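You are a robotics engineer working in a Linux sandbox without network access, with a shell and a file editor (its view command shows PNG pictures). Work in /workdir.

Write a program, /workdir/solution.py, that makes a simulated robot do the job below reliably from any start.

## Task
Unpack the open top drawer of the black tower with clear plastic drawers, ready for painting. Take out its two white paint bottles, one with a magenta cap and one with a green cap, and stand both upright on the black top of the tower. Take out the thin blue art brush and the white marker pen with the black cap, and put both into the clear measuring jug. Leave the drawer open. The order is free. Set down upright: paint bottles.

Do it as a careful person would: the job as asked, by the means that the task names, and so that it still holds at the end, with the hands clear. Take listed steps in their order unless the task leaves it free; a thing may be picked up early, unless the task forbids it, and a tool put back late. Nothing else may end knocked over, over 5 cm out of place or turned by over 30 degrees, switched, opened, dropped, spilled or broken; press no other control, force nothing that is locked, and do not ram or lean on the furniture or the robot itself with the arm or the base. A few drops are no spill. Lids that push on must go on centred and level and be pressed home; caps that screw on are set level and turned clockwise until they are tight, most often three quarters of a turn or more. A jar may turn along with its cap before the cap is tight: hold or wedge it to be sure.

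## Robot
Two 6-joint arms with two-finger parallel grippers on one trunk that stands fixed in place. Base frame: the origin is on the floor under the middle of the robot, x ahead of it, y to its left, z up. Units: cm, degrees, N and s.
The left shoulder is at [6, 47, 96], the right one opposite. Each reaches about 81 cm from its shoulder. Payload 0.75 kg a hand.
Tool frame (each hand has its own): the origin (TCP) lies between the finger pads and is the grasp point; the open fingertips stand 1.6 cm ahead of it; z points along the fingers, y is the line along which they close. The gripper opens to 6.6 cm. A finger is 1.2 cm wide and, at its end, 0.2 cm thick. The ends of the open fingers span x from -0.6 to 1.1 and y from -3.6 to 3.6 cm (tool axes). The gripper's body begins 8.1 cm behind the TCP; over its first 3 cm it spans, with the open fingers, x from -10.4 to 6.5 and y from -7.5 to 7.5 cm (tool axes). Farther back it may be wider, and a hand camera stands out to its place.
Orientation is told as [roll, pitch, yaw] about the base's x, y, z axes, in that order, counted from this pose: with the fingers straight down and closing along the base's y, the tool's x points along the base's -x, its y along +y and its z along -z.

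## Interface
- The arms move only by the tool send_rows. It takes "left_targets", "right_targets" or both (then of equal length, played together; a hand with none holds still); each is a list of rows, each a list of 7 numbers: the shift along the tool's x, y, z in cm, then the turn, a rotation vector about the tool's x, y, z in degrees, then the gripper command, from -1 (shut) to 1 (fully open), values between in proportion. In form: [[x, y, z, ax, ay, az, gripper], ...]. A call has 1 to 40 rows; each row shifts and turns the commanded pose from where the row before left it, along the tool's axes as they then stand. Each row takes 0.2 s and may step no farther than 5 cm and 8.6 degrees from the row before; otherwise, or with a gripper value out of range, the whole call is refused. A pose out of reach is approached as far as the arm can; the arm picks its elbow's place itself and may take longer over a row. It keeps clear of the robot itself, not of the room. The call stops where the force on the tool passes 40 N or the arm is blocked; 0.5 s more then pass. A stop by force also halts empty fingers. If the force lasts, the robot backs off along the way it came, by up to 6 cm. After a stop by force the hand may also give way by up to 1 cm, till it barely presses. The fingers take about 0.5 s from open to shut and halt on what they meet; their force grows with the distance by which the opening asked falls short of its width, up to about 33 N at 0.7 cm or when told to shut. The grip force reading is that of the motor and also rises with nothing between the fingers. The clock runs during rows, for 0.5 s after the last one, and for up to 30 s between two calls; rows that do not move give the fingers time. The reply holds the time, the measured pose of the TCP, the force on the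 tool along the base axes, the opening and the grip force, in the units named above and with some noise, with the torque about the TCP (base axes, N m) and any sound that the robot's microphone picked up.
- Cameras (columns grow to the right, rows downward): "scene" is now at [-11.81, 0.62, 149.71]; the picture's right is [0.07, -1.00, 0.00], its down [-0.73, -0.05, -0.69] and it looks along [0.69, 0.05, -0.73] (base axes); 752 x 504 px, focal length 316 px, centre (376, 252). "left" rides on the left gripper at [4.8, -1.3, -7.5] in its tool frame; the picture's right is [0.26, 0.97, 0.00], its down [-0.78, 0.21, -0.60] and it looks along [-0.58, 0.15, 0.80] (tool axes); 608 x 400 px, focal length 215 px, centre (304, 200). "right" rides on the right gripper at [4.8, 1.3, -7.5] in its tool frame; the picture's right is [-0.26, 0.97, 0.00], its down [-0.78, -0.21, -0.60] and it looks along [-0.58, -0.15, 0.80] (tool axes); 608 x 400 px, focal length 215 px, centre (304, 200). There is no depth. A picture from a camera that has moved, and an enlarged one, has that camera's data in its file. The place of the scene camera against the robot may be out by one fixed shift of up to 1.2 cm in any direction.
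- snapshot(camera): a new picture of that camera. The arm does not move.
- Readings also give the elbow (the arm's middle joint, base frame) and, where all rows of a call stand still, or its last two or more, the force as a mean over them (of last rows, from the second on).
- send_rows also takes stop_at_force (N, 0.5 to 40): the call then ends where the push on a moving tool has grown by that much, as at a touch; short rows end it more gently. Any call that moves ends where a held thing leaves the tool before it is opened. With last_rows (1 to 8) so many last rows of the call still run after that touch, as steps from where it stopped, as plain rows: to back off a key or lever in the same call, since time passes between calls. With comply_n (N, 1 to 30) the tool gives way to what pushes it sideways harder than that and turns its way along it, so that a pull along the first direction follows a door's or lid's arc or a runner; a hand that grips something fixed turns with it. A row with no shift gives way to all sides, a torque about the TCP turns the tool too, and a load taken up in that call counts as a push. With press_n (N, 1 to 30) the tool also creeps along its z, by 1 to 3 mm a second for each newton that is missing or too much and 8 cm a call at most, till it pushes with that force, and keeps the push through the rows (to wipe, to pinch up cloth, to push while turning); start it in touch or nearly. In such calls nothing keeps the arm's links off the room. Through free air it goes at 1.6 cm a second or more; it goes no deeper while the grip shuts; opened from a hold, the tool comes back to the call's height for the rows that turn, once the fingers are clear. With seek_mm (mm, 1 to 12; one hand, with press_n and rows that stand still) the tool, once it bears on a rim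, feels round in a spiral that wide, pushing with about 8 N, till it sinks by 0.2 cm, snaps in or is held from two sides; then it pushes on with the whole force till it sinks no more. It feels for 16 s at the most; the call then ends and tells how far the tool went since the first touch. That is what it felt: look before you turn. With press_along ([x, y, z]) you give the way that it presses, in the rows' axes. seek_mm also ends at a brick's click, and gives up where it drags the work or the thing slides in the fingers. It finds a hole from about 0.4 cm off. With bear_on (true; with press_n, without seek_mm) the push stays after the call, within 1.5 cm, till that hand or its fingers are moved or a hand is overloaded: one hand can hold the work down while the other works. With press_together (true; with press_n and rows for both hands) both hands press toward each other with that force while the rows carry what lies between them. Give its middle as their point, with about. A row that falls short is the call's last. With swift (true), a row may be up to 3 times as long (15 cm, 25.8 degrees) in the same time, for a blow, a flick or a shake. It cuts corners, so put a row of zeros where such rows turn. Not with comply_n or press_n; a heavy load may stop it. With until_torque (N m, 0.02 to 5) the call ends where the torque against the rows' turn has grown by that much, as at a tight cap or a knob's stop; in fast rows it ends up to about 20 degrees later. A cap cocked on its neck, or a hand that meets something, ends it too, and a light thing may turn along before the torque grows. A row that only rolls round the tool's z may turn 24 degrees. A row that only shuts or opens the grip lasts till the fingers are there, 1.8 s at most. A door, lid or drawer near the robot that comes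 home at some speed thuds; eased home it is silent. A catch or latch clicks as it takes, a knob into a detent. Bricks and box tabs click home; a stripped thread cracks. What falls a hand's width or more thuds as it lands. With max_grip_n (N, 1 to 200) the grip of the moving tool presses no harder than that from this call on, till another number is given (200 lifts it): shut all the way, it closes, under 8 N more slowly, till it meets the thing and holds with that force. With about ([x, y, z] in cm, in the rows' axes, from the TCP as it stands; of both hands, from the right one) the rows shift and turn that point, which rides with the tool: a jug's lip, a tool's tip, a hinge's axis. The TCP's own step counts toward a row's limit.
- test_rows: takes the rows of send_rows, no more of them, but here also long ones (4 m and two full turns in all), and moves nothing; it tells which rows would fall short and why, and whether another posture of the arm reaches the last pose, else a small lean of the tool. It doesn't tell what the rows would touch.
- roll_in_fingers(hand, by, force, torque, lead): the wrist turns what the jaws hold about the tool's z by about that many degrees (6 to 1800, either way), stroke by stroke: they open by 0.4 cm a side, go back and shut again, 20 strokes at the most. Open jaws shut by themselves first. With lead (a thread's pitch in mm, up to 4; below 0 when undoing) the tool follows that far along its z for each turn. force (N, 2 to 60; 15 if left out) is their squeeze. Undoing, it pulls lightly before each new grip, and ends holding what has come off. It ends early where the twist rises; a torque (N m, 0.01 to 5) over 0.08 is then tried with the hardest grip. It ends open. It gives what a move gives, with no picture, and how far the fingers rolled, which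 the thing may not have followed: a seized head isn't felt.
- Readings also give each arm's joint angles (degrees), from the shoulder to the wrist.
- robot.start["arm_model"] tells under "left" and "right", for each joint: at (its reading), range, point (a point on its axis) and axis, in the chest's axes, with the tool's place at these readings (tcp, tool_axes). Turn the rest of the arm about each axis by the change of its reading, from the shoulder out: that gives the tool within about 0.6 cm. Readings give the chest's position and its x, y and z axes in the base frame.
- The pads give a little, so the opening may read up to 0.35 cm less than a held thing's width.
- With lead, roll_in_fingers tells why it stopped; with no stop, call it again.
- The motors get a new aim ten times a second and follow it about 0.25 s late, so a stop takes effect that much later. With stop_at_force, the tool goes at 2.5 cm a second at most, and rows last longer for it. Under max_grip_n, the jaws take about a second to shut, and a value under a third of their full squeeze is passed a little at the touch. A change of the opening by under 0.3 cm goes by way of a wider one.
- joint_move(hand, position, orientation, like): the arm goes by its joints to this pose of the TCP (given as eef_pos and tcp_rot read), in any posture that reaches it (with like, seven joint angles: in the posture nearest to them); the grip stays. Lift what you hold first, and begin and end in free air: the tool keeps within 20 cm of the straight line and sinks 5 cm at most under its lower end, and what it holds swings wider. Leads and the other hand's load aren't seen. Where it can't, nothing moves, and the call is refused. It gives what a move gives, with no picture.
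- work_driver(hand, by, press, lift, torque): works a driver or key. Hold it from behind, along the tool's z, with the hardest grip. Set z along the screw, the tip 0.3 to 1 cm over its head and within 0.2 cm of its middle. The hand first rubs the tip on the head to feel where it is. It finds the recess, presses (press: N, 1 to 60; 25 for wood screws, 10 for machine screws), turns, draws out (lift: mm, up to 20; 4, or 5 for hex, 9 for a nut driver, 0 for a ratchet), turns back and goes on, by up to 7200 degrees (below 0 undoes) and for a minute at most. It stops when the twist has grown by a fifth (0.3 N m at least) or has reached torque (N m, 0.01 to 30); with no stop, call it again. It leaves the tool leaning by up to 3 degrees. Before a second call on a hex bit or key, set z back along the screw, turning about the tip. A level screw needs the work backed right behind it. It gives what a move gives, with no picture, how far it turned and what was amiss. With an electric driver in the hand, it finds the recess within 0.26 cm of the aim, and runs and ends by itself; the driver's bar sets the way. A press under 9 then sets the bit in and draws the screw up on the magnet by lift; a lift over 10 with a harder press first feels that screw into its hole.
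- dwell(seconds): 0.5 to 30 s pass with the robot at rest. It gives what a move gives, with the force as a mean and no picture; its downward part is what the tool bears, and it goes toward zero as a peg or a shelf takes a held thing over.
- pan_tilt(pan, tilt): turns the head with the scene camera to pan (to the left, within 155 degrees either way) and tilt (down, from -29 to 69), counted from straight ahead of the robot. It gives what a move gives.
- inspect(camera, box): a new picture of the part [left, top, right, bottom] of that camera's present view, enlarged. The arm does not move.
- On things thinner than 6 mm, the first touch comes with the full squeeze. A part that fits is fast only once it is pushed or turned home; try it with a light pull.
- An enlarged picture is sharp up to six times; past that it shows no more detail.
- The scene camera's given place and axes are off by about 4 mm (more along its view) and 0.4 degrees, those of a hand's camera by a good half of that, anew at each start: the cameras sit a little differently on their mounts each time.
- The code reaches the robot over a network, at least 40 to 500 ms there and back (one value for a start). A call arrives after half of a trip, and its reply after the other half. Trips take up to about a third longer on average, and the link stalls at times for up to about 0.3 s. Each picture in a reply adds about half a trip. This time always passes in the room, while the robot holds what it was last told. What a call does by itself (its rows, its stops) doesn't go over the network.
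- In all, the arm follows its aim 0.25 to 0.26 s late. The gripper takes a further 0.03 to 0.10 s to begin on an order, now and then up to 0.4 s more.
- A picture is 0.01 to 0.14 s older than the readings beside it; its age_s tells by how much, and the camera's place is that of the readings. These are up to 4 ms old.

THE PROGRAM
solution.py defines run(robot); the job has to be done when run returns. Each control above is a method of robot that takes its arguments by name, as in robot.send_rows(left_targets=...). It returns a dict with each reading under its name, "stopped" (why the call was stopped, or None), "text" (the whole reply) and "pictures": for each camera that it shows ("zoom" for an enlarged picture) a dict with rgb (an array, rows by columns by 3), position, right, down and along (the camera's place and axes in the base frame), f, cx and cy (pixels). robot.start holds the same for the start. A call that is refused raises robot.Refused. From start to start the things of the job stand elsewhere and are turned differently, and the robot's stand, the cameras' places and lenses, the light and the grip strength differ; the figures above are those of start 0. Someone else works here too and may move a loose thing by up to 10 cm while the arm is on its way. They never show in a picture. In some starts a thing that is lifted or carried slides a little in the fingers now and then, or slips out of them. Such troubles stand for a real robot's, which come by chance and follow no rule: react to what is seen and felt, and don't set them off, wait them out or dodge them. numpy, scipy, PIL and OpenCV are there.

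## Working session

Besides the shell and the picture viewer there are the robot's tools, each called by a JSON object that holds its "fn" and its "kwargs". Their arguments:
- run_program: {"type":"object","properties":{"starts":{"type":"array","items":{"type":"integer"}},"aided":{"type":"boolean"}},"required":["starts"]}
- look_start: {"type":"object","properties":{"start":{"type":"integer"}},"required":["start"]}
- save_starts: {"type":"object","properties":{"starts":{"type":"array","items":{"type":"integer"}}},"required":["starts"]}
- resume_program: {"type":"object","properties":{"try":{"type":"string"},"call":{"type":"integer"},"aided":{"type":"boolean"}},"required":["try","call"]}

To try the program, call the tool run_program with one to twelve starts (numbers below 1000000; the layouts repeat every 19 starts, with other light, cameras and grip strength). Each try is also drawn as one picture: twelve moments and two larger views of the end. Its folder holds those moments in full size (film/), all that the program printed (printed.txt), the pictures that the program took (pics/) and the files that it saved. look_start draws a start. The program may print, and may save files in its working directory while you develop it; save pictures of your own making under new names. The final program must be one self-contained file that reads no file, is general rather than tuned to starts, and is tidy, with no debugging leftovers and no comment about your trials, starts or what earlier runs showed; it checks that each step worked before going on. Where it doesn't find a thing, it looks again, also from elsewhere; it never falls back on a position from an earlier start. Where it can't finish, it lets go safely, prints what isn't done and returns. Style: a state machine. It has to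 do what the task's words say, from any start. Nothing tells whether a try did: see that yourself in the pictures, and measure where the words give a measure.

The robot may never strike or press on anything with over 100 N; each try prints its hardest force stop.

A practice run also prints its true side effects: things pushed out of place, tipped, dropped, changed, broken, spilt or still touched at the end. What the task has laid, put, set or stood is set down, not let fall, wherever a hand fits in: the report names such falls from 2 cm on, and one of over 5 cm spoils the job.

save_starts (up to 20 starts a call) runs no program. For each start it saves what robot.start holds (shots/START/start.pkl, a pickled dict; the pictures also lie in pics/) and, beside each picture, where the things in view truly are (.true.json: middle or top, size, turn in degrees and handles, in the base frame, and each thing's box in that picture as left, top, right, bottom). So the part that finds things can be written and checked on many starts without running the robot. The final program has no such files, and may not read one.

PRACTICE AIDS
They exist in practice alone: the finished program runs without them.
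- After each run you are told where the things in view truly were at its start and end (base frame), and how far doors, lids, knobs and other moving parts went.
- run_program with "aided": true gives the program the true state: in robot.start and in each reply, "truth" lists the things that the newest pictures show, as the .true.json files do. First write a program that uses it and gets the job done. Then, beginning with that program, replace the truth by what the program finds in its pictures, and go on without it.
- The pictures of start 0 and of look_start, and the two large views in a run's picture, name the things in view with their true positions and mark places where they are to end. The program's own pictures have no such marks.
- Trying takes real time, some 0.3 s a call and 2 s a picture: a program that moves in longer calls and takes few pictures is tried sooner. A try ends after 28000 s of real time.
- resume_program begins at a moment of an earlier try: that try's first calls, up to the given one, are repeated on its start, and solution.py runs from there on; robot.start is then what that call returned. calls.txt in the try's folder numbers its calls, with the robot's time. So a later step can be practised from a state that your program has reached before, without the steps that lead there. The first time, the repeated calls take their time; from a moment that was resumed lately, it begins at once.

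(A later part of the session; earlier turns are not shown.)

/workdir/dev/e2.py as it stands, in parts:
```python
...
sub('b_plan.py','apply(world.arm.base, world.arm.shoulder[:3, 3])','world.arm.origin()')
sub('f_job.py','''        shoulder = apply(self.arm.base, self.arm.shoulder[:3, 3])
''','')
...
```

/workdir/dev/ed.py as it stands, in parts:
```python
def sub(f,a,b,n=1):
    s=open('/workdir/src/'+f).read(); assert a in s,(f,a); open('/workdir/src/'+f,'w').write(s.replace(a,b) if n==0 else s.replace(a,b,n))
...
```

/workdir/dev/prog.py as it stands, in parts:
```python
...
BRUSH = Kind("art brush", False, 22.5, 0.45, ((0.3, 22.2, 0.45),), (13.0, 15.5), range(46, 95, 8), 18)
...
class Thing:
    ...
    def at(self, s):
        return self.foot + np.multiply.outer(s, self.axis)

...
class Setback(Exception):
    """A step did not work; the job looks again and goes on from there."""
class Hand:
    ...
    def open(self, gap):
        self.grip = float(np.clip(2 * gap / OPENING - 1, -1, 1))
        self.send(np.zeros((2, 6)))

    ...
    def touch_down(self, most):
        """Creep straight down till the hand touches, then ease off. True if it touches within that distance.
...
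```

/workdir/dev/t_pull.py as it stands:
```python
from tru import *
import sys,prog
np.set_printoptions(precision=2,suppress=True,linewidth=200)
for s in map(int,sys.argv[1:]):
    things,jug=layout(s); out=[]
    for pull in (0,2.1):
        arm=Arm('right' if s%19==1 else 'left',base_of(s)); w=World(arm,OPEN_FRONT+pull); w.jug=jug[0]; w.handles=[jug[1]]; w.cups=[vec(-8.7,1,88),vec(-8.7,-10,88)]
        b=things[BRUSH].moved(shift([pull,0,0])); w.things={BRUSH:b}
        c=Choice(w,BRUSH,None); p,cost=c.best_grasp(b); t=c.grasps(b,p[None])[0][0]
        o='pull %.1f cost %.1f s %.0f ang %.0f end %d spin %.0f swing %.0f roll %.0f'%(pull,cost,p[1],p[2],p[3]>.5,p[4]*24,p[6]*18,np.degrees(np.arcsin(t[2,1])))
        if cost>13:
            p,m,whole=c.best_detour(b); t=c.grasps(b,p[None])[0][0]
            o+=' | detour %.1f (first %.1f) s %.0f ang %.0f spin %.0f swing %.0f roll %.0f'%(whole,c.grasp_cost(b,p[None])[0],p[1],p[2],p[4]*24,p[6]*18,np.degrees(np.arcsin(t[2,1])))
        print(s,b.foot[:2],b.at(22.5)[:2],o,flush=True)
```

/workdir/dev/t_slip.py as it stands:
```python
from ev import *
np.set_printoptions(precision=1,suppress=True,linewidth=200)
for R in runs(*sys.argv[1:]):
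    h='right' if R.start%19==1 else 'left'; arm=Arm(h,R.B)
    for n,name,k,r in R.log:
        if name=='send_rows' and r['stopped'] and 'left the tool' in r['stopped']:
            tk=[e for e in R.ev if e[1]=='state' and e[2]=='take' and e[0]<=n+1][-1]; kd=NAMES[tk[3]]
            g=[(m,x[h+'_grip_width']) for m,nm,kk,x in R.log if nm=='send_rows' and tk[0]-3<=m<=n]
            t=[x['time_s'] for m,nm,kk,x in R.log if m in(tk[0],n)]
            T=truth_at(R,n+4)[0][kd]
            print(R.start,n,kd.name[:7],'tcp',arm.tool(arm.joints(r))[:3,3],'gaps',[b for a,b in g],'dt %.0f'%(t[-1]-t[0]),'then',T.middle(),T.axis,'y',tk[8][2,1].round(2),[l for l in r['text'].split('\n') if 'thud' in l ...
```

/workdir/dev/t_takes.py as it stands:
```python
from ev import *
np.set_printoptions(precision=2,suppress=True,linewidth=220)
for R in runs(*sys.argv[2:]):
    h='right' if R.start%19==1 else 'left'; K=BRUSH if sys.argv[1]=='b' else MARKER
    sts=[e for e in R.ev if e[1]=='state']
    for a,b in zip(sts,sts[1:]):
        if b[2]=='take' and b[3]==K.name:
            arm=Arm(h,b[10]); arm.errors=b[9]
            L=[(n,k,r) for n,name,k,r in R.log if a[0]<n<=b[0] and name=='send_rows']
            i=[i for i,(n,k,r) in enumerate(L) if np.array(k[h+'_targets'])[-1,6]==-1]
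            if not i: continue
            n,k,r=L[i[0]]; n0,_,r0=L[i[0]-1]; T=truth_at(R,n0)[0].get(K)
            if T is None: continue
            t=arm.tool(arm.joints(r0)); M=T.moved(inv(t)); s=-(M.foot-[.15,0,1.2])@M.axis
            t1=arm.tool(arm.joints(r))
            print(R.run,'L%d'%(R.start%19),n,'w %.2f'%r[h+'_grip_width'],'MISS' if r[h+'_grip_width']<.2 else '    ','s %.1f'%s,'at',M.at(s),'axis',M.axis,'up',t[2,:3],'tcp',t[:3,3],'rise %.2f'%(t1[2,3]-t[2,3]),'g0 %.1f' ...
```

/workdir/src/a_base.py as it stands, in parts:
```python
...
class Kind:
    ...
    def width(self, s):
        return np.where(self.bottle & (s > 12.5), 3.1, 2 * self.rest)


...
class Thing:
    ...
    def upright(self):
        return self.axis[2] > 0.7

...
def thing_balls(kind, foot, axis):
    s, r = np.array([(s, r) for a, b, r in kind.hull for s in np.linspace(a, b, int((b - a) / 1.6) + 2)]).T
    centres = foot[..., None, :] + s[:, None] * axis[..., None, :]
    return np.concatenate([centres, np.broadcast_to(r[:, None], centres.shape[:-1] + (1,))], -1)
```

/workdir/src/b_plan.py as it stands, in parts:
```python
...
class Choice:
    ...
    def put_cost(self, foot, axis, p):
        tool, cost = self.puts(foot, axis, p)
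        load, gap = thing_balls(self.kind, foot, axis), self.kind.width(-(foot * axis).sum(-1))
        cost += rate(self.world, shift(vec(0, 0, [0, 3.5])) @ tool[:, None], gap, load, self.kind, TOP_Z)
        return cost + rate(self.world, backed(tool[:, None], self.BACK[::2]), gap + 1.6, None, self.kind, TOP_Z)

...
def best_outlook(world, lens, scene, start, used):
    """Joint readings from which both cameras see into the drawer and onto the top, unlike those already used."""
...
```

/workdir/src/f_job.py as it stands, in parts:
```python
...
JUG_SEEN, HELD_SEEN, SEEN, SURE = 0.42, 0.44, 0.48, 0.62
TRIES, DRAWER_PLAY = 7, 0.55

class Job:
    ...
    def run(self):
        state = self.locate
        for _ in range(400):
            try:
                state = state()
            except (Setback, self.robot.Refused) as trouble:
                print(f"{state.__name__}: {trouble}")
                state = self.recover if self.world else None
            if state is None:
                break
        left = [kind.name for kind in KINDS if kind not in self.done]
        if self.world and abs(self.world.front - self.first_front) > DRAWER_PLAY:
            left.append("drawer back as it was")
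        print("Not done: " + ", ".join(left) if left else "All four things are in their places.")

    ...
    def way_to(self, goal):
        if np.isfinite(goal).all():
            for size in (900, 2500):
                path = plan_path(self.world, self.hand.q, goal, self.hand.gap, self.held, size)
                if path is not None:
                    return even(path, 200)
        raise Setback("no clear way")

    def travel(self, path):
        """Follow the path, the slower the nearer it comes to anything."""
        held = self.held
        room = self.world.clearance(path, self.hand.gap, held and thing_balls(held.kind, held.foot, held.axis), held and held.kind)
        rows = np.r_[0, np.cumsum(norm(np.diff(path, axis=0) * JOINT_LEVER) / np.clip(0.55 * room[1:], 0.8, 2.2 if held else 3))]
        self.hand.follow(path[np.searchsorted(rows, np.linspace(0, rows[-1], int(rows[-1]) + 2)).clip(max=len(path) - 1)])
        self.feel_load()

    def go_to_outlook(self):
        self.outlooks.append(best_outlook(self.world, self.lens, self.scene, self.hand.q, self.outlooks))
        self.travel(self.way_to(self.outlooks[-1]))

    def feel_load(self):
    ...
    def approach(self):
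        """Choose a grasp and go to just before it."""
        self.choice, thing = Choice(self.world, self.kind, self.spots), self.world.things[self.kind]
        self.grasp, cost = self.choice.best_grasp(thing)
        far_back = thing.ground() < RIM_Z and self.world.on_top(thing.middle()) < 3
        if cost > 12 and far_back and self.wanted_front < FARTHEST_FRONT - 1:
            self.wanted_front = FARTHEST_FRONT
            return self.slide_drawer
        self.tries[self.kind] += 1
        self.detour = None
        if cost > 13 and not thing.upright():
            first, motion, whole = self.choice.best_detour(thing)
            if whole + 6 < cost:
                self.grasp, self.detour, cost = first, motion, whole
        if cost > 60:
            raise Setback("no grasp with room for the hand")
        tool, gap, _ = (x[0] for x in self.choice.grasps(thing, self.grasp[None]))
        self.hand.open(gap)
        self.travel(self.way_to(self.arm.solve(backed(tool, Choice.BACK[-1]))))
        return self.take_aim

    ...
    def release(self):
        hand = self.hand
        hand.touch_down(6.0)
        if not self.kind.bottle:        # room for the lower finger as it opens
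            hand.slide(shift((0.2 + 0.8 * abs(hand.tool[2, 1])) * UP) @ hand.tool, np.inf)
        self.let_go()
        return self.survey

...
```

{"fn": "run_program", "kwargs": {"starts": [200,201,202,203,204,205,206,207,208,209,210,211], "aided": true}}

```text
start 200: the program ran to its end; ended at 537 s after 202 calls; force stops 0; side effects: none; picture: runs/023_start200/film.png
truly, at the start (base frame, cm): magenta paint bottle middle [38.9, 10.2, 73.9], turned 121.0 degrees; plastic drawer tower top top [66.0, -2.3, 88.0], turned -135.0 degrees; sea green paint bottle middle [48.9, 29.5, 73.9], turned -81.0 degrees; art brush middle [53.2, 19.3, 67.0], turned 44.0 degrees; measuring jug middle [61.1, 5.7, 95.2], turned 108.0 degrees; marker pen middle [34.7, 20.5, 67.5], turned 135.0 degrees; lid middle [38.9, 10.2, 80.8], turned 121.0 degrees
truly, at the end (base frame, cm): magenta paint bottle middle [49.2, -2.6, 95.4], turned -161.0 degrees; sea green paint bottle middle [66.1, 16.9, 95.4], turned -178.0 degrees; art brush middle [60.3, 6.9, 98.2], turned 161.0 degrees; measuring jug middle [61.2, 5.7, 95.2], turned 108.0 degrees; marker pen middle [62.0, 1.9, 94.9], turned 33.0 degrees; lid middle [66.1, 16.9, 102.2], turned -178.0 degrees; tower's top drawer middle [45.8, 17.8, 72.9], slid to 27.71 (shut 0.0, open 30.4); lid middle [49.2, -2.6, 102.2], turned -161.0 degrees; marker cap middle [60.7, 4.2, 90.6], turned 33.0 degrees
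truly, parts that move: tower's top drawer slides from 0 (shut) to 304 (open) mm: 280 at the start, 270.9 to 280 on the way, 277.1 at the end; tower's second drawer slides from 0 (shut) to 304 (open) mm: 0 at the start, 0 to 0 on the way, 0 at the end; tower's third drawer slides from 0 (shut) to 304 (open) mm: 0 at the start, 0 to 0 on the way, 0 at the end
carry: stopped in row 7 (left hand): the held thing left the tool; the commanded pose is now the measured one
All four things are in their places.

start 201: the program ran to its end; ended at 480 s after 188 calls; force stops 0; side effects: none; picture: runs/023_start201/film.png
truly, at the start (base frame, cm): magenta paint bottle middle [38.0, 12.1, 73.9], turned 89.0 degrees; plastic drawer tower top top [66.0, -2.3, 88.0], turned -135.0 degrees; sea green paint bottle middle [45.0, 28.6, 73.9], turned 74.0 degrees; art brush middle [58.5, 14.3, 67.0], turned -111.0 degrees; measuring jug middle [53.1, -1.9, 95.2], turned 6.0 degrees; marker pen middle [34.7, 20.5, 67.5], turned 135.0 degrees; lid middle [38.0, 12.1, 80.8], turned 89.0 degrees; lid middle [45.0, 28.6, 80.8], turned 74.0 degrees
truly, at the end (base frame, cm): magenta paint bottle middle [62.3, 11.7, 95.4], turned 165.0 degrees; sea green paint bottle middle [65.7, 18.6, 95.4], turned -37.0 degrees; art brush middle [53.6, -3.2, 97.7], turned 113.0 degrees; measuring jug middle [53.2, -1.9, 95.2], turned 6.0 degrees; marker pen middle [52.1, -2.8, 94.2], turned 35.0 degrees; lid middle [65.7, 18.6, 102.2], turned -37.0 degrees; lid middle [62.3, 11.7, 102.2], turned 165.0 degrees; tower's top drawer middle [45.5, 18.2, 72.9], slid to 28.16 (shut 0.0, open 30.4); marker cap middle [49.2, -0.9, 90.5], turned 35.0 degrees
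truly, parts that move: tower's top drawer slides from 0 (shut) to 304 (open) mm: 280 at the start, 279.5 to 299.5 on the way, 281.6 at the end; tower's second drawer slides from 0 (shut) to 304 (open) mm: 0 at the start, 0 to 0 on the way, 0 at the end; tower's third drawer slides from 0 (shut) to 304 (open) mm: 0 at the start, 0 to 0 on the way, 0 at the end
carry: stopped in row 9 (left hand): the held thing left the tool; the commanded pose is now the measured one
carry: stopped in row 11 (left hand): the held thing left the tool; the commanded pose is now the measured one
All four things are in their places.

start 202: the program ran to its end; ended at 417 s after 163 calls; force stops 0; side effects: none; picture: runs/023_start202/film.png
truly, at the start (base frame, cm): magenta paint bottle middle [42.4, 7.1, 73.9], turned -70.0 degrees; plastic drawer tower top top [66.0, -2.3, 88.0], turned -135.0 degrees; sea green paint bottle middle [56.4, 24.0, 73.9], turned 175.0 degrees; art brush middle [58.0, 14.9, 67.0], turned 38.0 degrees; measuring jug middle [60.0, 3.3, 95.2], turned -143.0 degrees; marker pen middle [34.7, 20.5, 67.5], turned 135.0 degrees; lid middle [42.4, 7.1, 80.8], turned -70.0 degrees
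truly, at the end (base frame, cm): magenta paint bottle middle [66.7, 15.7, 95.4], turned -41.0 degrees; sea green paint bottle middle [47.3, -2.1, 95.4], turned 142.0 degrees; art brush middle [63.0, 5.1, 97.6], turned -175.0 degrees; measuring jug middle [60.0, 3.3, 95.2], turned -143.0 degrees; marker pen middle [62.6, 2.9, 95.1], turned 54.0 degrees; lid middle [66.7, 15.7, 102.2], turned -41.0 degrees; tower's top drawer middle [45.5, 18.1, 72.9], slid to 28.07 (shut 0.0, open 30.4); lid middle [47.3, -2.1, 102.2], turned 142.0 degrees; marker cap middle [61.0, 4.5, 90.6], turned 54.0 degrees
truly, parts that move: tower's top drawer slides from 0 (shut) to 304 (open) mm: 280 at the start, 279.4 to 299.8 on the way, 280.7 at the end; tower's second drawer slides from 0 (shut) to 304 (open) mm: 0 at the start, 0 to 0 on the way, 0 at the end; tower's third drawer slides from 0 (shut) to 304 (open) mm: 0 at the start, 0 to 0 on the way, 0 at the end
All four things are in their places.

start 203: the program ran to its end; ended at 418 s after 161 calls; force stops 0; side effects: none; picture: runs/023_start203/film.png
truly, at the start (base frame, cm): magenta paint bottle middle [40.2, 4.8, 73.9], turned 74.0 degrees; plastic drawer tower top top [66.0, -2.3, 88.0], turned -135.0 degrees; sea green paint bottle middle [54.2, 30.1, 73.9], turned -57.0 degrees; art brush middle [58.1, 15.2, 67.0], turned 66.0 degrees; measuring jug middle [51.9, -1.3, 95.2], turned -100.0 degrees; marker pen middle [34.7, 20.5, 67.5], turned 135.0 degrees; lid middle [40.2, 4.8, 80.8], turned 74.0 degrees
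truly, at the end (base frame, cm): magenta paint bottle middle [63.4, 11.8, 95.4], turned 117.0 degrees; sea green paint bottle middle [66.0, 18.9, 95.4], turned -145.0 degrees; art brush middle [53.2, -1.5, 97.6], turned -53.0 degrees; measuring jug middle [51.9, -1.3, 95.2], turned -100.0 degrees; marker pen middle [52.7, -1.9, 95.1], turned 24.0 degrees; lid middle [66.0, 18.9, 102.2], turned -145.0 degrees; lid middle [63.4, 11.8, 102.2], turned 117.0 degrees; tower's top drawer middle [45.6, 18.0, 72.9], slid to 27.97 (shut 0.0, open 30.4); marker cap middle [52.1, 0.2, 90.6], turned 24.0 degrees
truly, parts that move: tower's top drawer slides from 0 (shut) to 304 (open) mm: 280 at the start, 279.7 to 299.4 on the way, 279.7 at the end; tower's second drawer slides from 0 (shut) to 304 (open) mm: 0 at the start, 0 to 0 on the way, 0 at the end
All four things are in their places.

start 204: the program ran to its end; ended at 365 s after 136 calls; force stops 0; side effects: none; picture: runs/023_start204/film.png
truly, at the start (base frame, cm): magenta paint bottle middle [32.4, 10.1, 73.9], turned 51.0 degrees; sea green paint bottle middle [44.0, 36.3, 73.9], turned -154.0 degrees; art brush middle [49.4, 10.0, 67.0], turned 82.0 degrees; measuring jug middle [55.8, -0.3, 95.2], turned -68.0 degrees; marker pen middle [34.7, 20.5, 67.5], turned 135.0 degrees; lid middle [44.0, 36.3, 80.8], turned -154.0 degrees; lid middle [32.4, 10.1, 80.8], turned 51.0 degrees
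truly, at the end (base frame, cm): magenta paint bottle middle [64.3, 15.3, 95.4], turned 141.0 degrees; plastic drawer tower top top [66.0, -2.3, 88.0], turned -135.0 degrees; sea green paint bottle middle [44.2, -2.1, 95.4], turned 73.0 degrees; art brush middle [53.8, 4.0, 98.0], turned 165.0 degrees; measuring jug middle [55.8, -0.3, 95.2], turned -68.0 degrees; marker pen middle [57.1, 0.2, 95.1], turned 49.0 degrees; lid middle [64.3, 15.3, 102.2], turned 141.0 degrees; lid middle [44.2, -2.1, 102.2], turned 73.0 degrees; tower's top drawer middle [45.7, 17.9, 72.9], slid to 27.79 (shut 0.0, open 30.4); marker cap middle [54.8, 0.7, 90.6], turned 49.0 degrees
truly, parts that move: tower's top drawer slides from 0 (shut) to 304 (open) mm: 280 at the start, 277.9 to 280 on the way, 277.9 at the end; tower's second drawer slides from 0 (shut) to 304 (open) mm: 0 at the start, 0 to 0 on the way, 0 at the end; tower's third drawer slides from 0 (shut) to 304 (open) mm: 0 at the start, 0 to 0 on the way, 0 at the end
All four things are in their places.

start 205: the program ran to its end; ended at 333 s after 135 calls; force stops 0; side effects: none; picture: runs/023_start205/film.png
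truly, at the start (base frame, cm): magenta paint bottle middle [40.1, 3.3, 73.9], turned 44.0 degrees; plastic drawer tower top top [66.0, -2.3, 88.0], turned -135.0 degrees; sea green paint bottle middle [45.9, 34.3, 73.9], turned 68.0 degrees; art brush middle [50.8, 11.1, 67.0], turned -15.0 degrees; measuring jug middle [49.8, -2.0, 95.2], turned -173.0 degrees; marker pen middle [34.7, 20.5, 67.5], turned 135.0 degrees
truly, at the end (base frame, cm): magenta paint bottle middle [63.2, 9.8, 95.4], turned 97.0 degrees; plastic drawer tower top top [66.0, -2.3, 88.0], turned -135.0 degrees; sea green paint bottle middle [66.5, 17.2, 95.4], turned -60.0 degrees; art brush middle [52.0, -3.5, 97.7], turned 124.0 degrees; measuring jug middle [49.8, -2.0, 95.2], turned -173.0 degrees; marker pen middle [53.1, -3.2, 95.2], turned 47.0 degrees; lid middle [66.5, 17.2, 102.2], turned -60.0 degrees; lid middle [63.2, 9.8, 102.2], turned 97.0 degrees; tower's top drawer middle [45.7, 17.9, 72.9], slid to 27.85 (shut 0.0, open 30.4); marker cap middle [51.3, -2.1, 90.6], turned 47.0 degrees
truly, parts that move: tower's top drawer slides from 0 (shut) to 304 (open) mm: 280 at the start, 277.8 to 280 on the way, 278.5 at the end; tower's second drawer slides from 0 (shut) to 304 (open) mm: 0 at the start, 0 to 0 on the way, 0 at the end; tower's third drawer slides from 0 (shut) to 304 (open) mm: 0 at the start, 0 to 0 on the way, 0 at the end
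All four things are in their places.

start 206: the program ran to its end; ended at 345 s after 132 calls; force stops 0; side effects: none; picture: runs/023_start206/film.png
truly, at the start (base frame, cm): magenta paint bottle middle [38.5, 7.2, 73.9], turned 10.0 degrees; plastic drawer tower top top [66.0, -2.3, 88.0], turned -135.0 degrees; sea green paint bottle middle [46.7, 37.1, 73.9], turned -157.0 degrees; art brush middle [52.8, 14.0, 67.0], turned 151.0 degrees; measuring jug middle [64.6, 12.3, 95.2], turned -152.0 degrees; marker pen middle [34.7, 20.5, 67.5], turned 135.0 degrees; lid middle [38.5, 7.2, 80.8], turned 10.0 degrees
truly, at the end (base frame, cm): magenta paint bottle middle [48.8, -2.5, 95.4], turned 48.0 degrees; sea green paint bottle middle [54.3, 3.7, 95.4], turned 97.0 degrees; art brush middle [67.3, 11.8, 97.8], turned -54.0 degrees; measuring jug middle [64.6, 12.3, 95.2], turned -152.0 degrees; marker pen middle [67.9, 12.4, 95.1], turned 61.0 degrees; lid middle [54.3, 3.7, 102.2], turned 97.0 degrees; marker cap middle [65.6, 13.1, 90.6], turned 61.0 degrees; tower's top drawer middle [45.6, 18.0, 72.9], slid to 27.93 (shut 0.0, open 30.4); lid middle [48.8, -2.5, 102.2], turned 48.0 degrees
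truly, parts that move: tower's top drawer slides from 0 (shut) to 304 (open) mm: 280 at the start, 279.3 to 280 on the way, 279.3 at the end; tower's second drawer slides from 0 (shut) to 304 (open) mm: 0 at the start, 0 to 0 on the way, 0 at the end
All four things are in their places.

start 207: the program ran to its end; ended at 382 s after 141 calls; force stops 0; side effects: none; picture: runs/023_start207/film.png
truly, at the start (base frame, cm): magenta paint bottle middle [35.8, 6.4, 73.9], turned -33.0 degrees; plastic drawer tower top top [66.0, -2.3, 88.0], turned -135.0 degrees; sea green paint bottle middle [47.0, 19.4, 73.9], turned 11.0 degrees; art brush middle [57.8, 13.5, 67.0], turned -154.0 degrees; measuring jug middle [56.5, 2.6, 95.2], turned 174.0 degrees; marker pen middle [34.7, 20.5, 67.5], turned 135.0 degrees; lid middle [35.8, 6.4, 80.8], turned -33.0 degrees; lid middle [47.0, 19.4, 80.8], turned 11.0 degrees
truly, at the end (base frame, cm): magenta paint bottle middle [65.1, 14.9, 95.4], turned 58.0 degrees; sea green paint bottle middle [46.5, -3.2, 95.4], turned -16.0 degrees; art brush middle [56.7, 0.6, 97.8], turned -90.0 degrees; measuring jug middle [56.5, 2.6, 95.2], turned 174.0 degrees; marker pen middle [59.4, 0.8, 95.2], turned 31.0 degrees; lid middle [65.1, 14.9, 102.2], turned 58.0 degrees; tower's top drawer middle [45.7, 18.0, 72.9], slid to 27.88 (shut 0.0, open 30.4); lid middle [46.5, -3.2, 102.2], turned -16.0 degrees; marker cap middle [57.9, 2.4, 90.6], turned 31.0 degrees
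truly, parts that move: tower's top drawer slides from 0 (shut) to 304 (open) mm: 280 at the start, 278.8 to 280.1 on the way, 278.8 at the end; tower's second drawer slides from 0 (shut) to 304 (open) mm: 0 at the start, 0 to 0 on the way, 0 at the end
take_aim: the art brush is not where it was
All four things are in their places.

start 208: the program ran to its end; ended at 340 s after 137 calls; force stops 0; side effects: none; picture: runs/023_start208/film.png
truly, at the start (base frame, cm): magenta paint bottle middle [42.5, 12.9, 73.9], turned 63.0 degrees; plastic drawer tower top top [66.0, -2.3, 88.0], turned -135.0 degrees; sea green paint bottle middle [54.3, 22.8, 73.9], turned -60.0 degrees; art brush middle [40.6, 5.4, 67.0], turned 127.0 degrees; measuring jug middle [50.7, -0.9, 95.2], turned -60.0 degrees; marker pen middle [34.7, 20.5, 67.5], turned 135.0 degrees; lid middle [42.5, 12.9, 80.8], turned 63.0 degrees
truly, at the end (base frame, cm): magenta paint bottle middle [62.2, 9.5, 95.4], turned 95.0 degrees; plastic drawer tower top top [66.0, -2.3, 88.0], turned -135.0 degrees; sea green paint bottle middle [66.3, 16.5, 95.4], turned -122.0 degrees; art brush middle [48.1, 2.9, 98.0], turned 174.0 degrees; measuring jug middle [50.7, -0.9, 95.2], turned -59.0 degrees; marker pen middle [51.4, -1.0, 95.1], turned 54.0 degrees; lid middle [62.2, 9.5, 102.2], turned 95.0 degrees; lid middle [66.3, 16.5, 102.2], turned -122.0 degrees; marker cap middle [49.1, -0.3, 90.6], turned 54.0 degrees; tower's top drawer middle [45.7, 17.9, 72.9], slid to 27.79 (shut 0.0, open 30.4)
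truly, parts that move: tower's top drawer slides from 0 (shut) to 304 (open) mm: 280 at the start, 277.7 to 280 on the way, 277.9 at the end; tower's second drawer slides from 0 (shut) to 304 (open) mm: 0 at the start, 0 to 0 on the way, 0 at the end
All four things are in their places.

start 209: the program ran to its end; ended at 346 s after 130 calls; force stops 0; side effects: none; picture: runs/023_start209/film.png
truly, at the start (base frame, cm): magenta paint bottle middle [37.8, 4.4, 73.9], turned -125.0 degrees; plastic drawer tower top top [66.0, -2.3, 88.0], turned -135.0 degrees; sea green paint bottle middle [47.9, 33.7, 73.9], turned 80.0 degrees; art brush middle [50.1, 23.3, 67.0], turned 133.0 degrees; measuring jug middle [63.2, 10.8, 95.2], turned -33.0 degrees; marker pen middle [34.7, 20.5, 67.5], turned 135.0 degrees; lid middle [37.8, 4.4, 80.8], turned -125.0 degrees
truly, at the end (base frame, cm): magenta paint bottle middle [49.1, -2.3, 95.4], turned -80.0 degrees; sea green paint bottle middle [52.8, 5.0, 95.4], turned -6.0 degrees; art brush middle [63.8, 11.2, 97.8], turned -25.0 degrees; measuring jug middle [63.2, 10.8, 95.2], turned -33.0 degrees; marker pen middle [62.3, 9.6, 95.1], turned 36.0 degrees; lid middle [52.8, 5.0, 102.2], turned -6.0 degrees; marker cap middle [61.6, 11.9, 90.6], turned 36.0 degrees; lid middle [49.1, -2.3, 102.2], turned -80.0 degrees; tower's top drawer middle [45.7, 17.9, 72.9], slid to 27.78 (shut 0.0, open 30.4)
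truly, parts that move: tower's top drawer slides from 0 (shut) to 304 (open) mm: 280 at the start, 277.8 to 280.1 on the way, 277.8 at the end; tower's second drawer slides from 0 (shut) to 304 (open) mm: 0 at the start, 0 to 0 on the way, 0 at the end
All four things are in their places.

start 210: the program ran to its end; ended at 431 s after 165 calls; force stops 0; side effects: none; picture: runs/023_start210/film.png
truly, at the start (base frame, cm): magenta paint bottle middle [44.2, -28.7, 73.9], turned -67.0 degrees; plastic drawer tower top top [55.0, -48.3, 88.0], turned -180.0 degrees; sea green paint bottle middle [63.0, -22.3, 73.9], turned -117.0 degrees; art brush middle [55.5, -19.8, 67.0], turned 90.0 degrees; measuring jug middle [47.1, -41.8, 95.2], turned 9.0 degrees; marker pen middle [49.1, -10.0, 67.5], turned 90.0 degrees; lid middle [44.2, -28.7, 80.8], turned -67.0 degrees
truly, at the end (base frame, cm): magenta paint bottle middle [67.7, -36.7, 95.4], turned 20.0 degrees; sea green paint bottle middle [43.9, -60.3, 95.4], turned -148.0 degrees; art brush middle [47.4, -42.5, 97.7], turned -24.0 degrees; measuring jug middle [47.1, -41.7, 95.2], turned 9.0 degrees; marker pen middle [46.4, -41.1, 94.0], turned -30.0 degrees; marker cap middle [47.5, -38.8, 98.4], turned -30.0 degrees; lid middle [43.9, -60.3, 102.2], turned -148.0 degrees; lid middle [67.7, -36.7, 102.2], turned 20.0 degrees
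truly, parts that move: tower's top drawer slides from 0 (shut) to 304 (open) mm: 280 at the start, 280 to 282.1 on the way, 282.1 at the end; tower's second drawer slides from 0 (shut) to 304 (open) mm: 0 at the start, 0 to 0 on the way, 0 at the end
All four things are in their places.

start 211: the program ran to its end; ended at 393 s after 148 calls; force stops 0; side effects: none; picture: runs/023_start211/film.png
truly, at the start (base frame, cm): magenta paint bottle middle [42.9, 5.9, 73.9], turned -29.0 degrees; plastic drawer tower top top [66.0, -2.3, 88.0], turned -135.0 degrees; sea green paint bottle middle [42.4, 35.3, 73.9], turned 2.0 degrees; art brush middle [54.0, 14.2, 67.0], turned 108.0 degrees; measuring jug middle [50.4, 0.2, 95.2], turned -121.0 degrees; marker pen middle [34.7, 20.5, 67.5], turned 135.0 degrees; lid middle [42.9, 5.9, 80.8], turned -29.0 degrees
truly, at the end (base frame, cm): magenta paint bottle middle [63.7, 11.7, 95.4], turned -15.0 degrees; plastic drawer tower top top [66.0, -2.3, 88.0], turned -135.0 degrees; sea green paint bottle middle [65.7, 19.7, 95.4], turned -126.0 degrees; art brush middle [52.9, 0.6, 97.7], turned -34.0 degrees; measuring jug middle [50.5, 0.1, 95.2], turned -121.0 degrees; marker pen middle [53.0, 2.1, 95.1], turned 44.0 degrees; lid middle [65.7, 19.7, 102.2], turned -126.0 degrees; lid middle [63.7, 11.7, 102.2], turned -15.0 degrees; marker cap middle [50.8, 1.0, 90.7], turned 44.0 degrees; tower's top drawer middle [45.7, 17.9, 72.9], slid to 27.85 (shut 0.0, open 30.4)
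truly, parts that move: tower's top drawer slides from 0 (shut) to 304 (open) mm: 280 at the start, 278.5 to 280 on the way, 278.5 at the end; tower's second drawer slides from 0 (shut) to 304 (open) mm: 0 at the start, 0 to 0 on the way, 0 at the end
carry: stopped in row 9 (left hand): the held thing left the tool; the commanded pose is now the measured one
All four things are in their places.
```

```bash
cd /workdir/dev; python3 - <<'E'
from ed import *
f='f_job.py'
sub(f,"TRIES, DRAWER_PLAY = 7, 0.55","TRIES, DRAWER_PLAY = 9, 0.55")
sub(f,"except (Setback, self.robot.Refused) as trouble:","except (Setback, ValueError, self.robot.Refused) as trouble:")
sub(f,'''        self.outlooks.append(best_outlook(self.world, self.lens, self.scene, self.hand.q, self.outlooks))
        self.travel(self.way_to(self.outlooks[-1]))
''','''        outlook = best_outlook(self.world, self.lens, self.scene, self.hand.q, self.outlooks)
        self.travel(self.way_to(outlook))
        self.outlooks.append(outlook)
''')
sub(f,'''        hand = self.hand
        hand.touch_down(6.0)
''','''        """Lower the thing until something bears it, and let go."""
        hand = self.hand
        if not hand.touch_down(25.0):
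            raise Setback(f"nothing bears the {self.kind.name} yet")
''')
E
python3 build.py; awk 'length>120{print FILENAME": "FNR": "length}' ../src/*.py; python3 t_takes.py b 023 | cut -c1-200; python3 t_slip.py 023 | cut -c1-200; grep -c "" /dev/null; for r in ../runs/023*; do echo $r $(grep -c "== withdraw" $r/trace.txt) $(grep -c "== survey" $r/trace.txt) $(grep -c "== lay_down" $r/trace.txt) $(grep -c "== check_load" $r/trace.txt); done
```

```text
1617 lines
../src/b_plan.py: 58: 126
../src/b_plan.py: 59: 121
../src/b_plan.py: 95: 122
../src/b_plan.py: 302: 124
../src/b_plan.py: 353: 130
../src/b_plan.py: 373: 126
../src/b_plan.py: 389: 122
../src/b_plan.py: 400: 123
../src/d_find.py: 70: 124
../src/d_find.py: 159: 137
../src/d_find.py: 160: 132
../src/d_find.py: 228: 125
../src/f_job.py: 43: 126
../src/f_job.py: 105: 125
../src/f_job.py: 121: 131
../src/f_job.py: 122: 129
../src/f_job.py: 123: 122
../src/f_job.py: 166: 130
../src/f_job.py: 198: 124
023_start200 L10 111 w 0.50      s 7.2 at [0.18 0.2  1.27] axis [-0.94  0.01  0.34] up [-0.34 -0.06 -0.94] tcp [24.14 -1.94 68.26] rise -0.04 g0 3.9
023_start200 L10 144 w 0.55      s 20.0 at [-0.12  0.18  0.92] axis [ 0.68 -0.09 -0.72] up [-0.65  0.09 -0.76] tcp [14.23  6.53 89.75] rise 0.07 g0 1.1
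023_start200 L10 171 w 0.67      s 16.0 at [0.32 0.35 1.01] axis [-0.75  0.   -0.67] up [ 0.59 -0.   -0.81] tcp [23.16  3.07 67.98] rise 0.06 g0 4.3
023_start201 L11 155 w 0.51      s 7.4 at [0.22 0.27 1.8 ] axis [-0.98 -0.13  0.17] up [-0.2   0.35 -0.91] tcp [20.8  -9.7  68.59] rise -0.02 g0 1.0
023_start202 L12 130 w 0.52      s 6.8 at [ 0.15 -0.29  1.1 ] axis [ 0.88 -0.16  0.44] up [ 0.47  0.17 -0.87] tcp [20.24 -1.48 67.94] rise -0.03 g0 1.7
023_start203 L13 128 w 0.69      s 15.9 at [ 0.19 -0.3   1.72] axis [ 1.    0.04 -0.05] up [-0.06  0.32 -0.95] tcp [ 21.33 -11.09  68.73] rise -0.05 g0 1.1
023_start204 L14 117 w 0.65      s 16.5 at [ 0.51 -0.16  1.7 ] axis [ 0.81 -0.01 -0.59] up [-0.59  0.09 -0.8 ] tcp [23.81 -1.64 68.68] rise -0.03 g0 1.7
023_start205 L15 116 w 0.55      s 7.8 at [ 0.25 -0.19  1.07] axis [ 0.81 -0.01  0.59] up [ 0.59 -0.05 -0.81] tcp [23.61  3.53 67.71] rise -0.03 g0 1.0
023_start206 L16 112 w 0.68      s 16.0 at [0.05 0.44 1.43] axis [-0.94 -0.02 -0.35] up [ 0.35 -0.03 -0.94] tcp [25.99 -1.04 68.33] rise -0.01 g0 4.4
023_start207 L17 122 w 0.68      s 16.0 at [0.3 0.  1.6] axis [ 0.94  0.02 -0.35] up [-0.35 -0.04 -0.94] tcp [26.88  3.01 68.6 ] rise -0.01 g0 4.3
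023_start208 L18 114 w 0.67      s 16.1 at [0.54 0.05 1.77] axis [ 0.81 -0.2  -0.55] up [-0.58 -0.18 -0.79] tcp [28.49 11.45 68.73] rise 0.04 g0 1.7
023_start209 L0 111 w 0.69      s 16.1 at [ 0.21 -0.2   1.49] axis [ 0.98  0.   -0.21] up [-0.21  0.02 -0.98] tcp [34.   -7.21 68.51] rise -0.02 g0 4.3
023_start210 L1 146 w 0.64      s 16.1 at [0.15 0.02 1.28] axis [ 0.99  0.1  -0.06] up [-0.08  0.25 -0.97] tcp [33.34 -0.17 68.24] rise -0.10 g0 1.7
023_start211 L2 129 w 0.67      s 15.8 at [-0.03  0.26  1.52] axis [-0.88 -0.02 -0.47] up [ 0.47 -0.04 -0.88] tcp [24.68 -5.67 68.36] rise -0.02 g0 4.2
200 116 art bru tcp [ 15.9   2.6 114.9] gaps [3.93, 3.94, 0.5, 0.5, 0.5, 0.0] dt 14 then [ 5.   8.1 88.3] [ 1.  -0.3  0.1] y -0.05 []
201 19 magenta tcp [27.3  6.3 95.9] gaps [6.64, 6.64, 2.7, 2.7, 0.02] dt 4 then [29.9  9.7 74.1] [0. 0. 1.] y -0.01 []
201 58 green p tcp [ 31.3 -10.6  97.7] gaps [6.56, 6.56, 2.71, 2.65, 0.01] dt 5 then [34.9 -8.1 74.1] [0. 0. 1.] y -0.0 []
211 50 green p tcp [ 36.6 -11.4  88.3] gaps [5.34, 5.34, 2.7, 2.7, 0.0] dt 4 then [41.9 -9.9 74.1] [0. 0. 1.] y 0.0 []
0
../runs/023_start200 0 10 1 11
../runs/023_start201 0 9 0 10
../runs/023_start202 0 7 0 10
../runs/023_start203 0 7 0 10
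../runs/023_start204 0 5 0 10
../runs/023_start205 0 5 0 10
../runs/023_start206 0 5 0 11
../runs/023_start207 0 6 0 11
../runs/023_start208 0 5 0 11
../runs/023_start209 0 5 0 10
../runs/023_start210 0 6 1 11
../runs/023_start211 0 6 0 11
```

```bash
cd /workdir/dev; python3 - <<'E'
from ed import *
f='b_plan.py'
sub(f,'''        load, gap = thing_balls(self.kind, foot, axis), self.kind.width(-(foot * axis).sum(-1))
''','''        s = -(foot * axis).sum(-1)
        load, gap = thing_balls(self.kind, foot, axis), self.kind.width(s)
        cost += 2.2 * np.maximum(10 - s, 0) * (self.kind is BRUSH)       # its thin end gives a poor hold
''')
sub('f_job.py',"if cost > 13 and not thing.upright():","if cost > 10 and not thing.upright():")
sub('f_job.py',"if whole + 6 < cost:","if whole + 5 < cost:")
s=open('t_pull.py').read().replace("cost>13","cost>10").replace("        print(s,b.foot[:2],b.at(22.5)[:2],o,flush=True)","        print(s,o,flush=True)\n        if cost<12: break"); open('t_pull.py','w').write(s)
E
python3 build.py; (timeout 550 python3 t_pull.py 11 12 13 10 > /tmp/p1.txt &  timeout 550 python3 t_pull.py 3 6 7 15 1 17 > /tmp/p2.txt; wait); cat /tmp/p1.txt /tmp/p2.txt
```

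```text
1619 lines
11 pull 0.0 cost 24.4 s 13 ang 78 end 1 spin 24 swing -11 roll 21 | detour 14.7 (first 11.1) s 6 ang 78 spin -21 swing -9 roll 19
11 pull 2.1 cost 19.7 s 13 ang 78 end 1 spin 19 swing -5 roll 17 | detour 9.9 (first 7.0) s 6 ang 75 spin -16 swing -8 roll 14
12 pull 0.0 cost 18.4 s 13 ang 54 end 1 spin -14 swing -12 roll 12 | detour 14.6 (first 7.7) s 14 ang 52 spin -12 swing -12 roll 10
12 pull 2.1 cost 15.4 s 13 ang 54 end 1 spin -8 swing -9 roll 7 | detour 11.8 (first 5.4) s 14 ang 54 spin -8 swing -9 roll 7
13 pull 0.0 cost 16.5 s 16 ang 86 end 0 spin 24 swing -1 roll 21 | detour 11.6 (first 8.9) s 6 ang 66 spin 21 swing 8 roll -18
13 pull 2.1 cost 12.7 s 16 ang 86 end 0 spin 20 swing 4 roll 17 | detour 8.5 (first 5.8) s 6 ang 69 spin 16 swing 5 roll -14
10 pull 0.0 cost 13.0 s 13 ang 62 end 1 spin -4 swing -2 roll -4 | detour 6.0 (first 1.4) s 6 ang 90 spin 2 swing 0 roll 2
10 pull 2.1 cost 12.4 s 13 ang 62 end 1 spin -2 swing 0 roll -2 | detour 5.1 (first 0.8) s 6 ang 90 spin -1 swing 0 roll -0
3 pull 0.0 cost 11.7 s 13 ang 62 end 1 spin 3 swing 2 roll -3 | detour 4.9 (first 0.6) s 6 ang 90 spin 1 swing 3 roll 1
6 pull 0.0 cost 9.6 s 16 ang 94 end 0 spin 6 swing -4 roll 5
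7 pull 0.0 cost 7.8 s 16 ang 94 end 0 spin -5 swing -2 roll -5
15 pull 0.0 cost 11.4 s 13 ang 62 end 1 spin 0 swing 1 roll -0 | detour 5.7 (first 1.5) s 6 ang 90 spin 4 swing 2 roll 4
1 pull 0.0 cost 7.9 s 16 ang 86 end 0 spin 14 swing 3 roll 13
17 pull 0.0 cost 6.0 s 16 ang 62 end 0 spin -13 swing -3 roll 11
```

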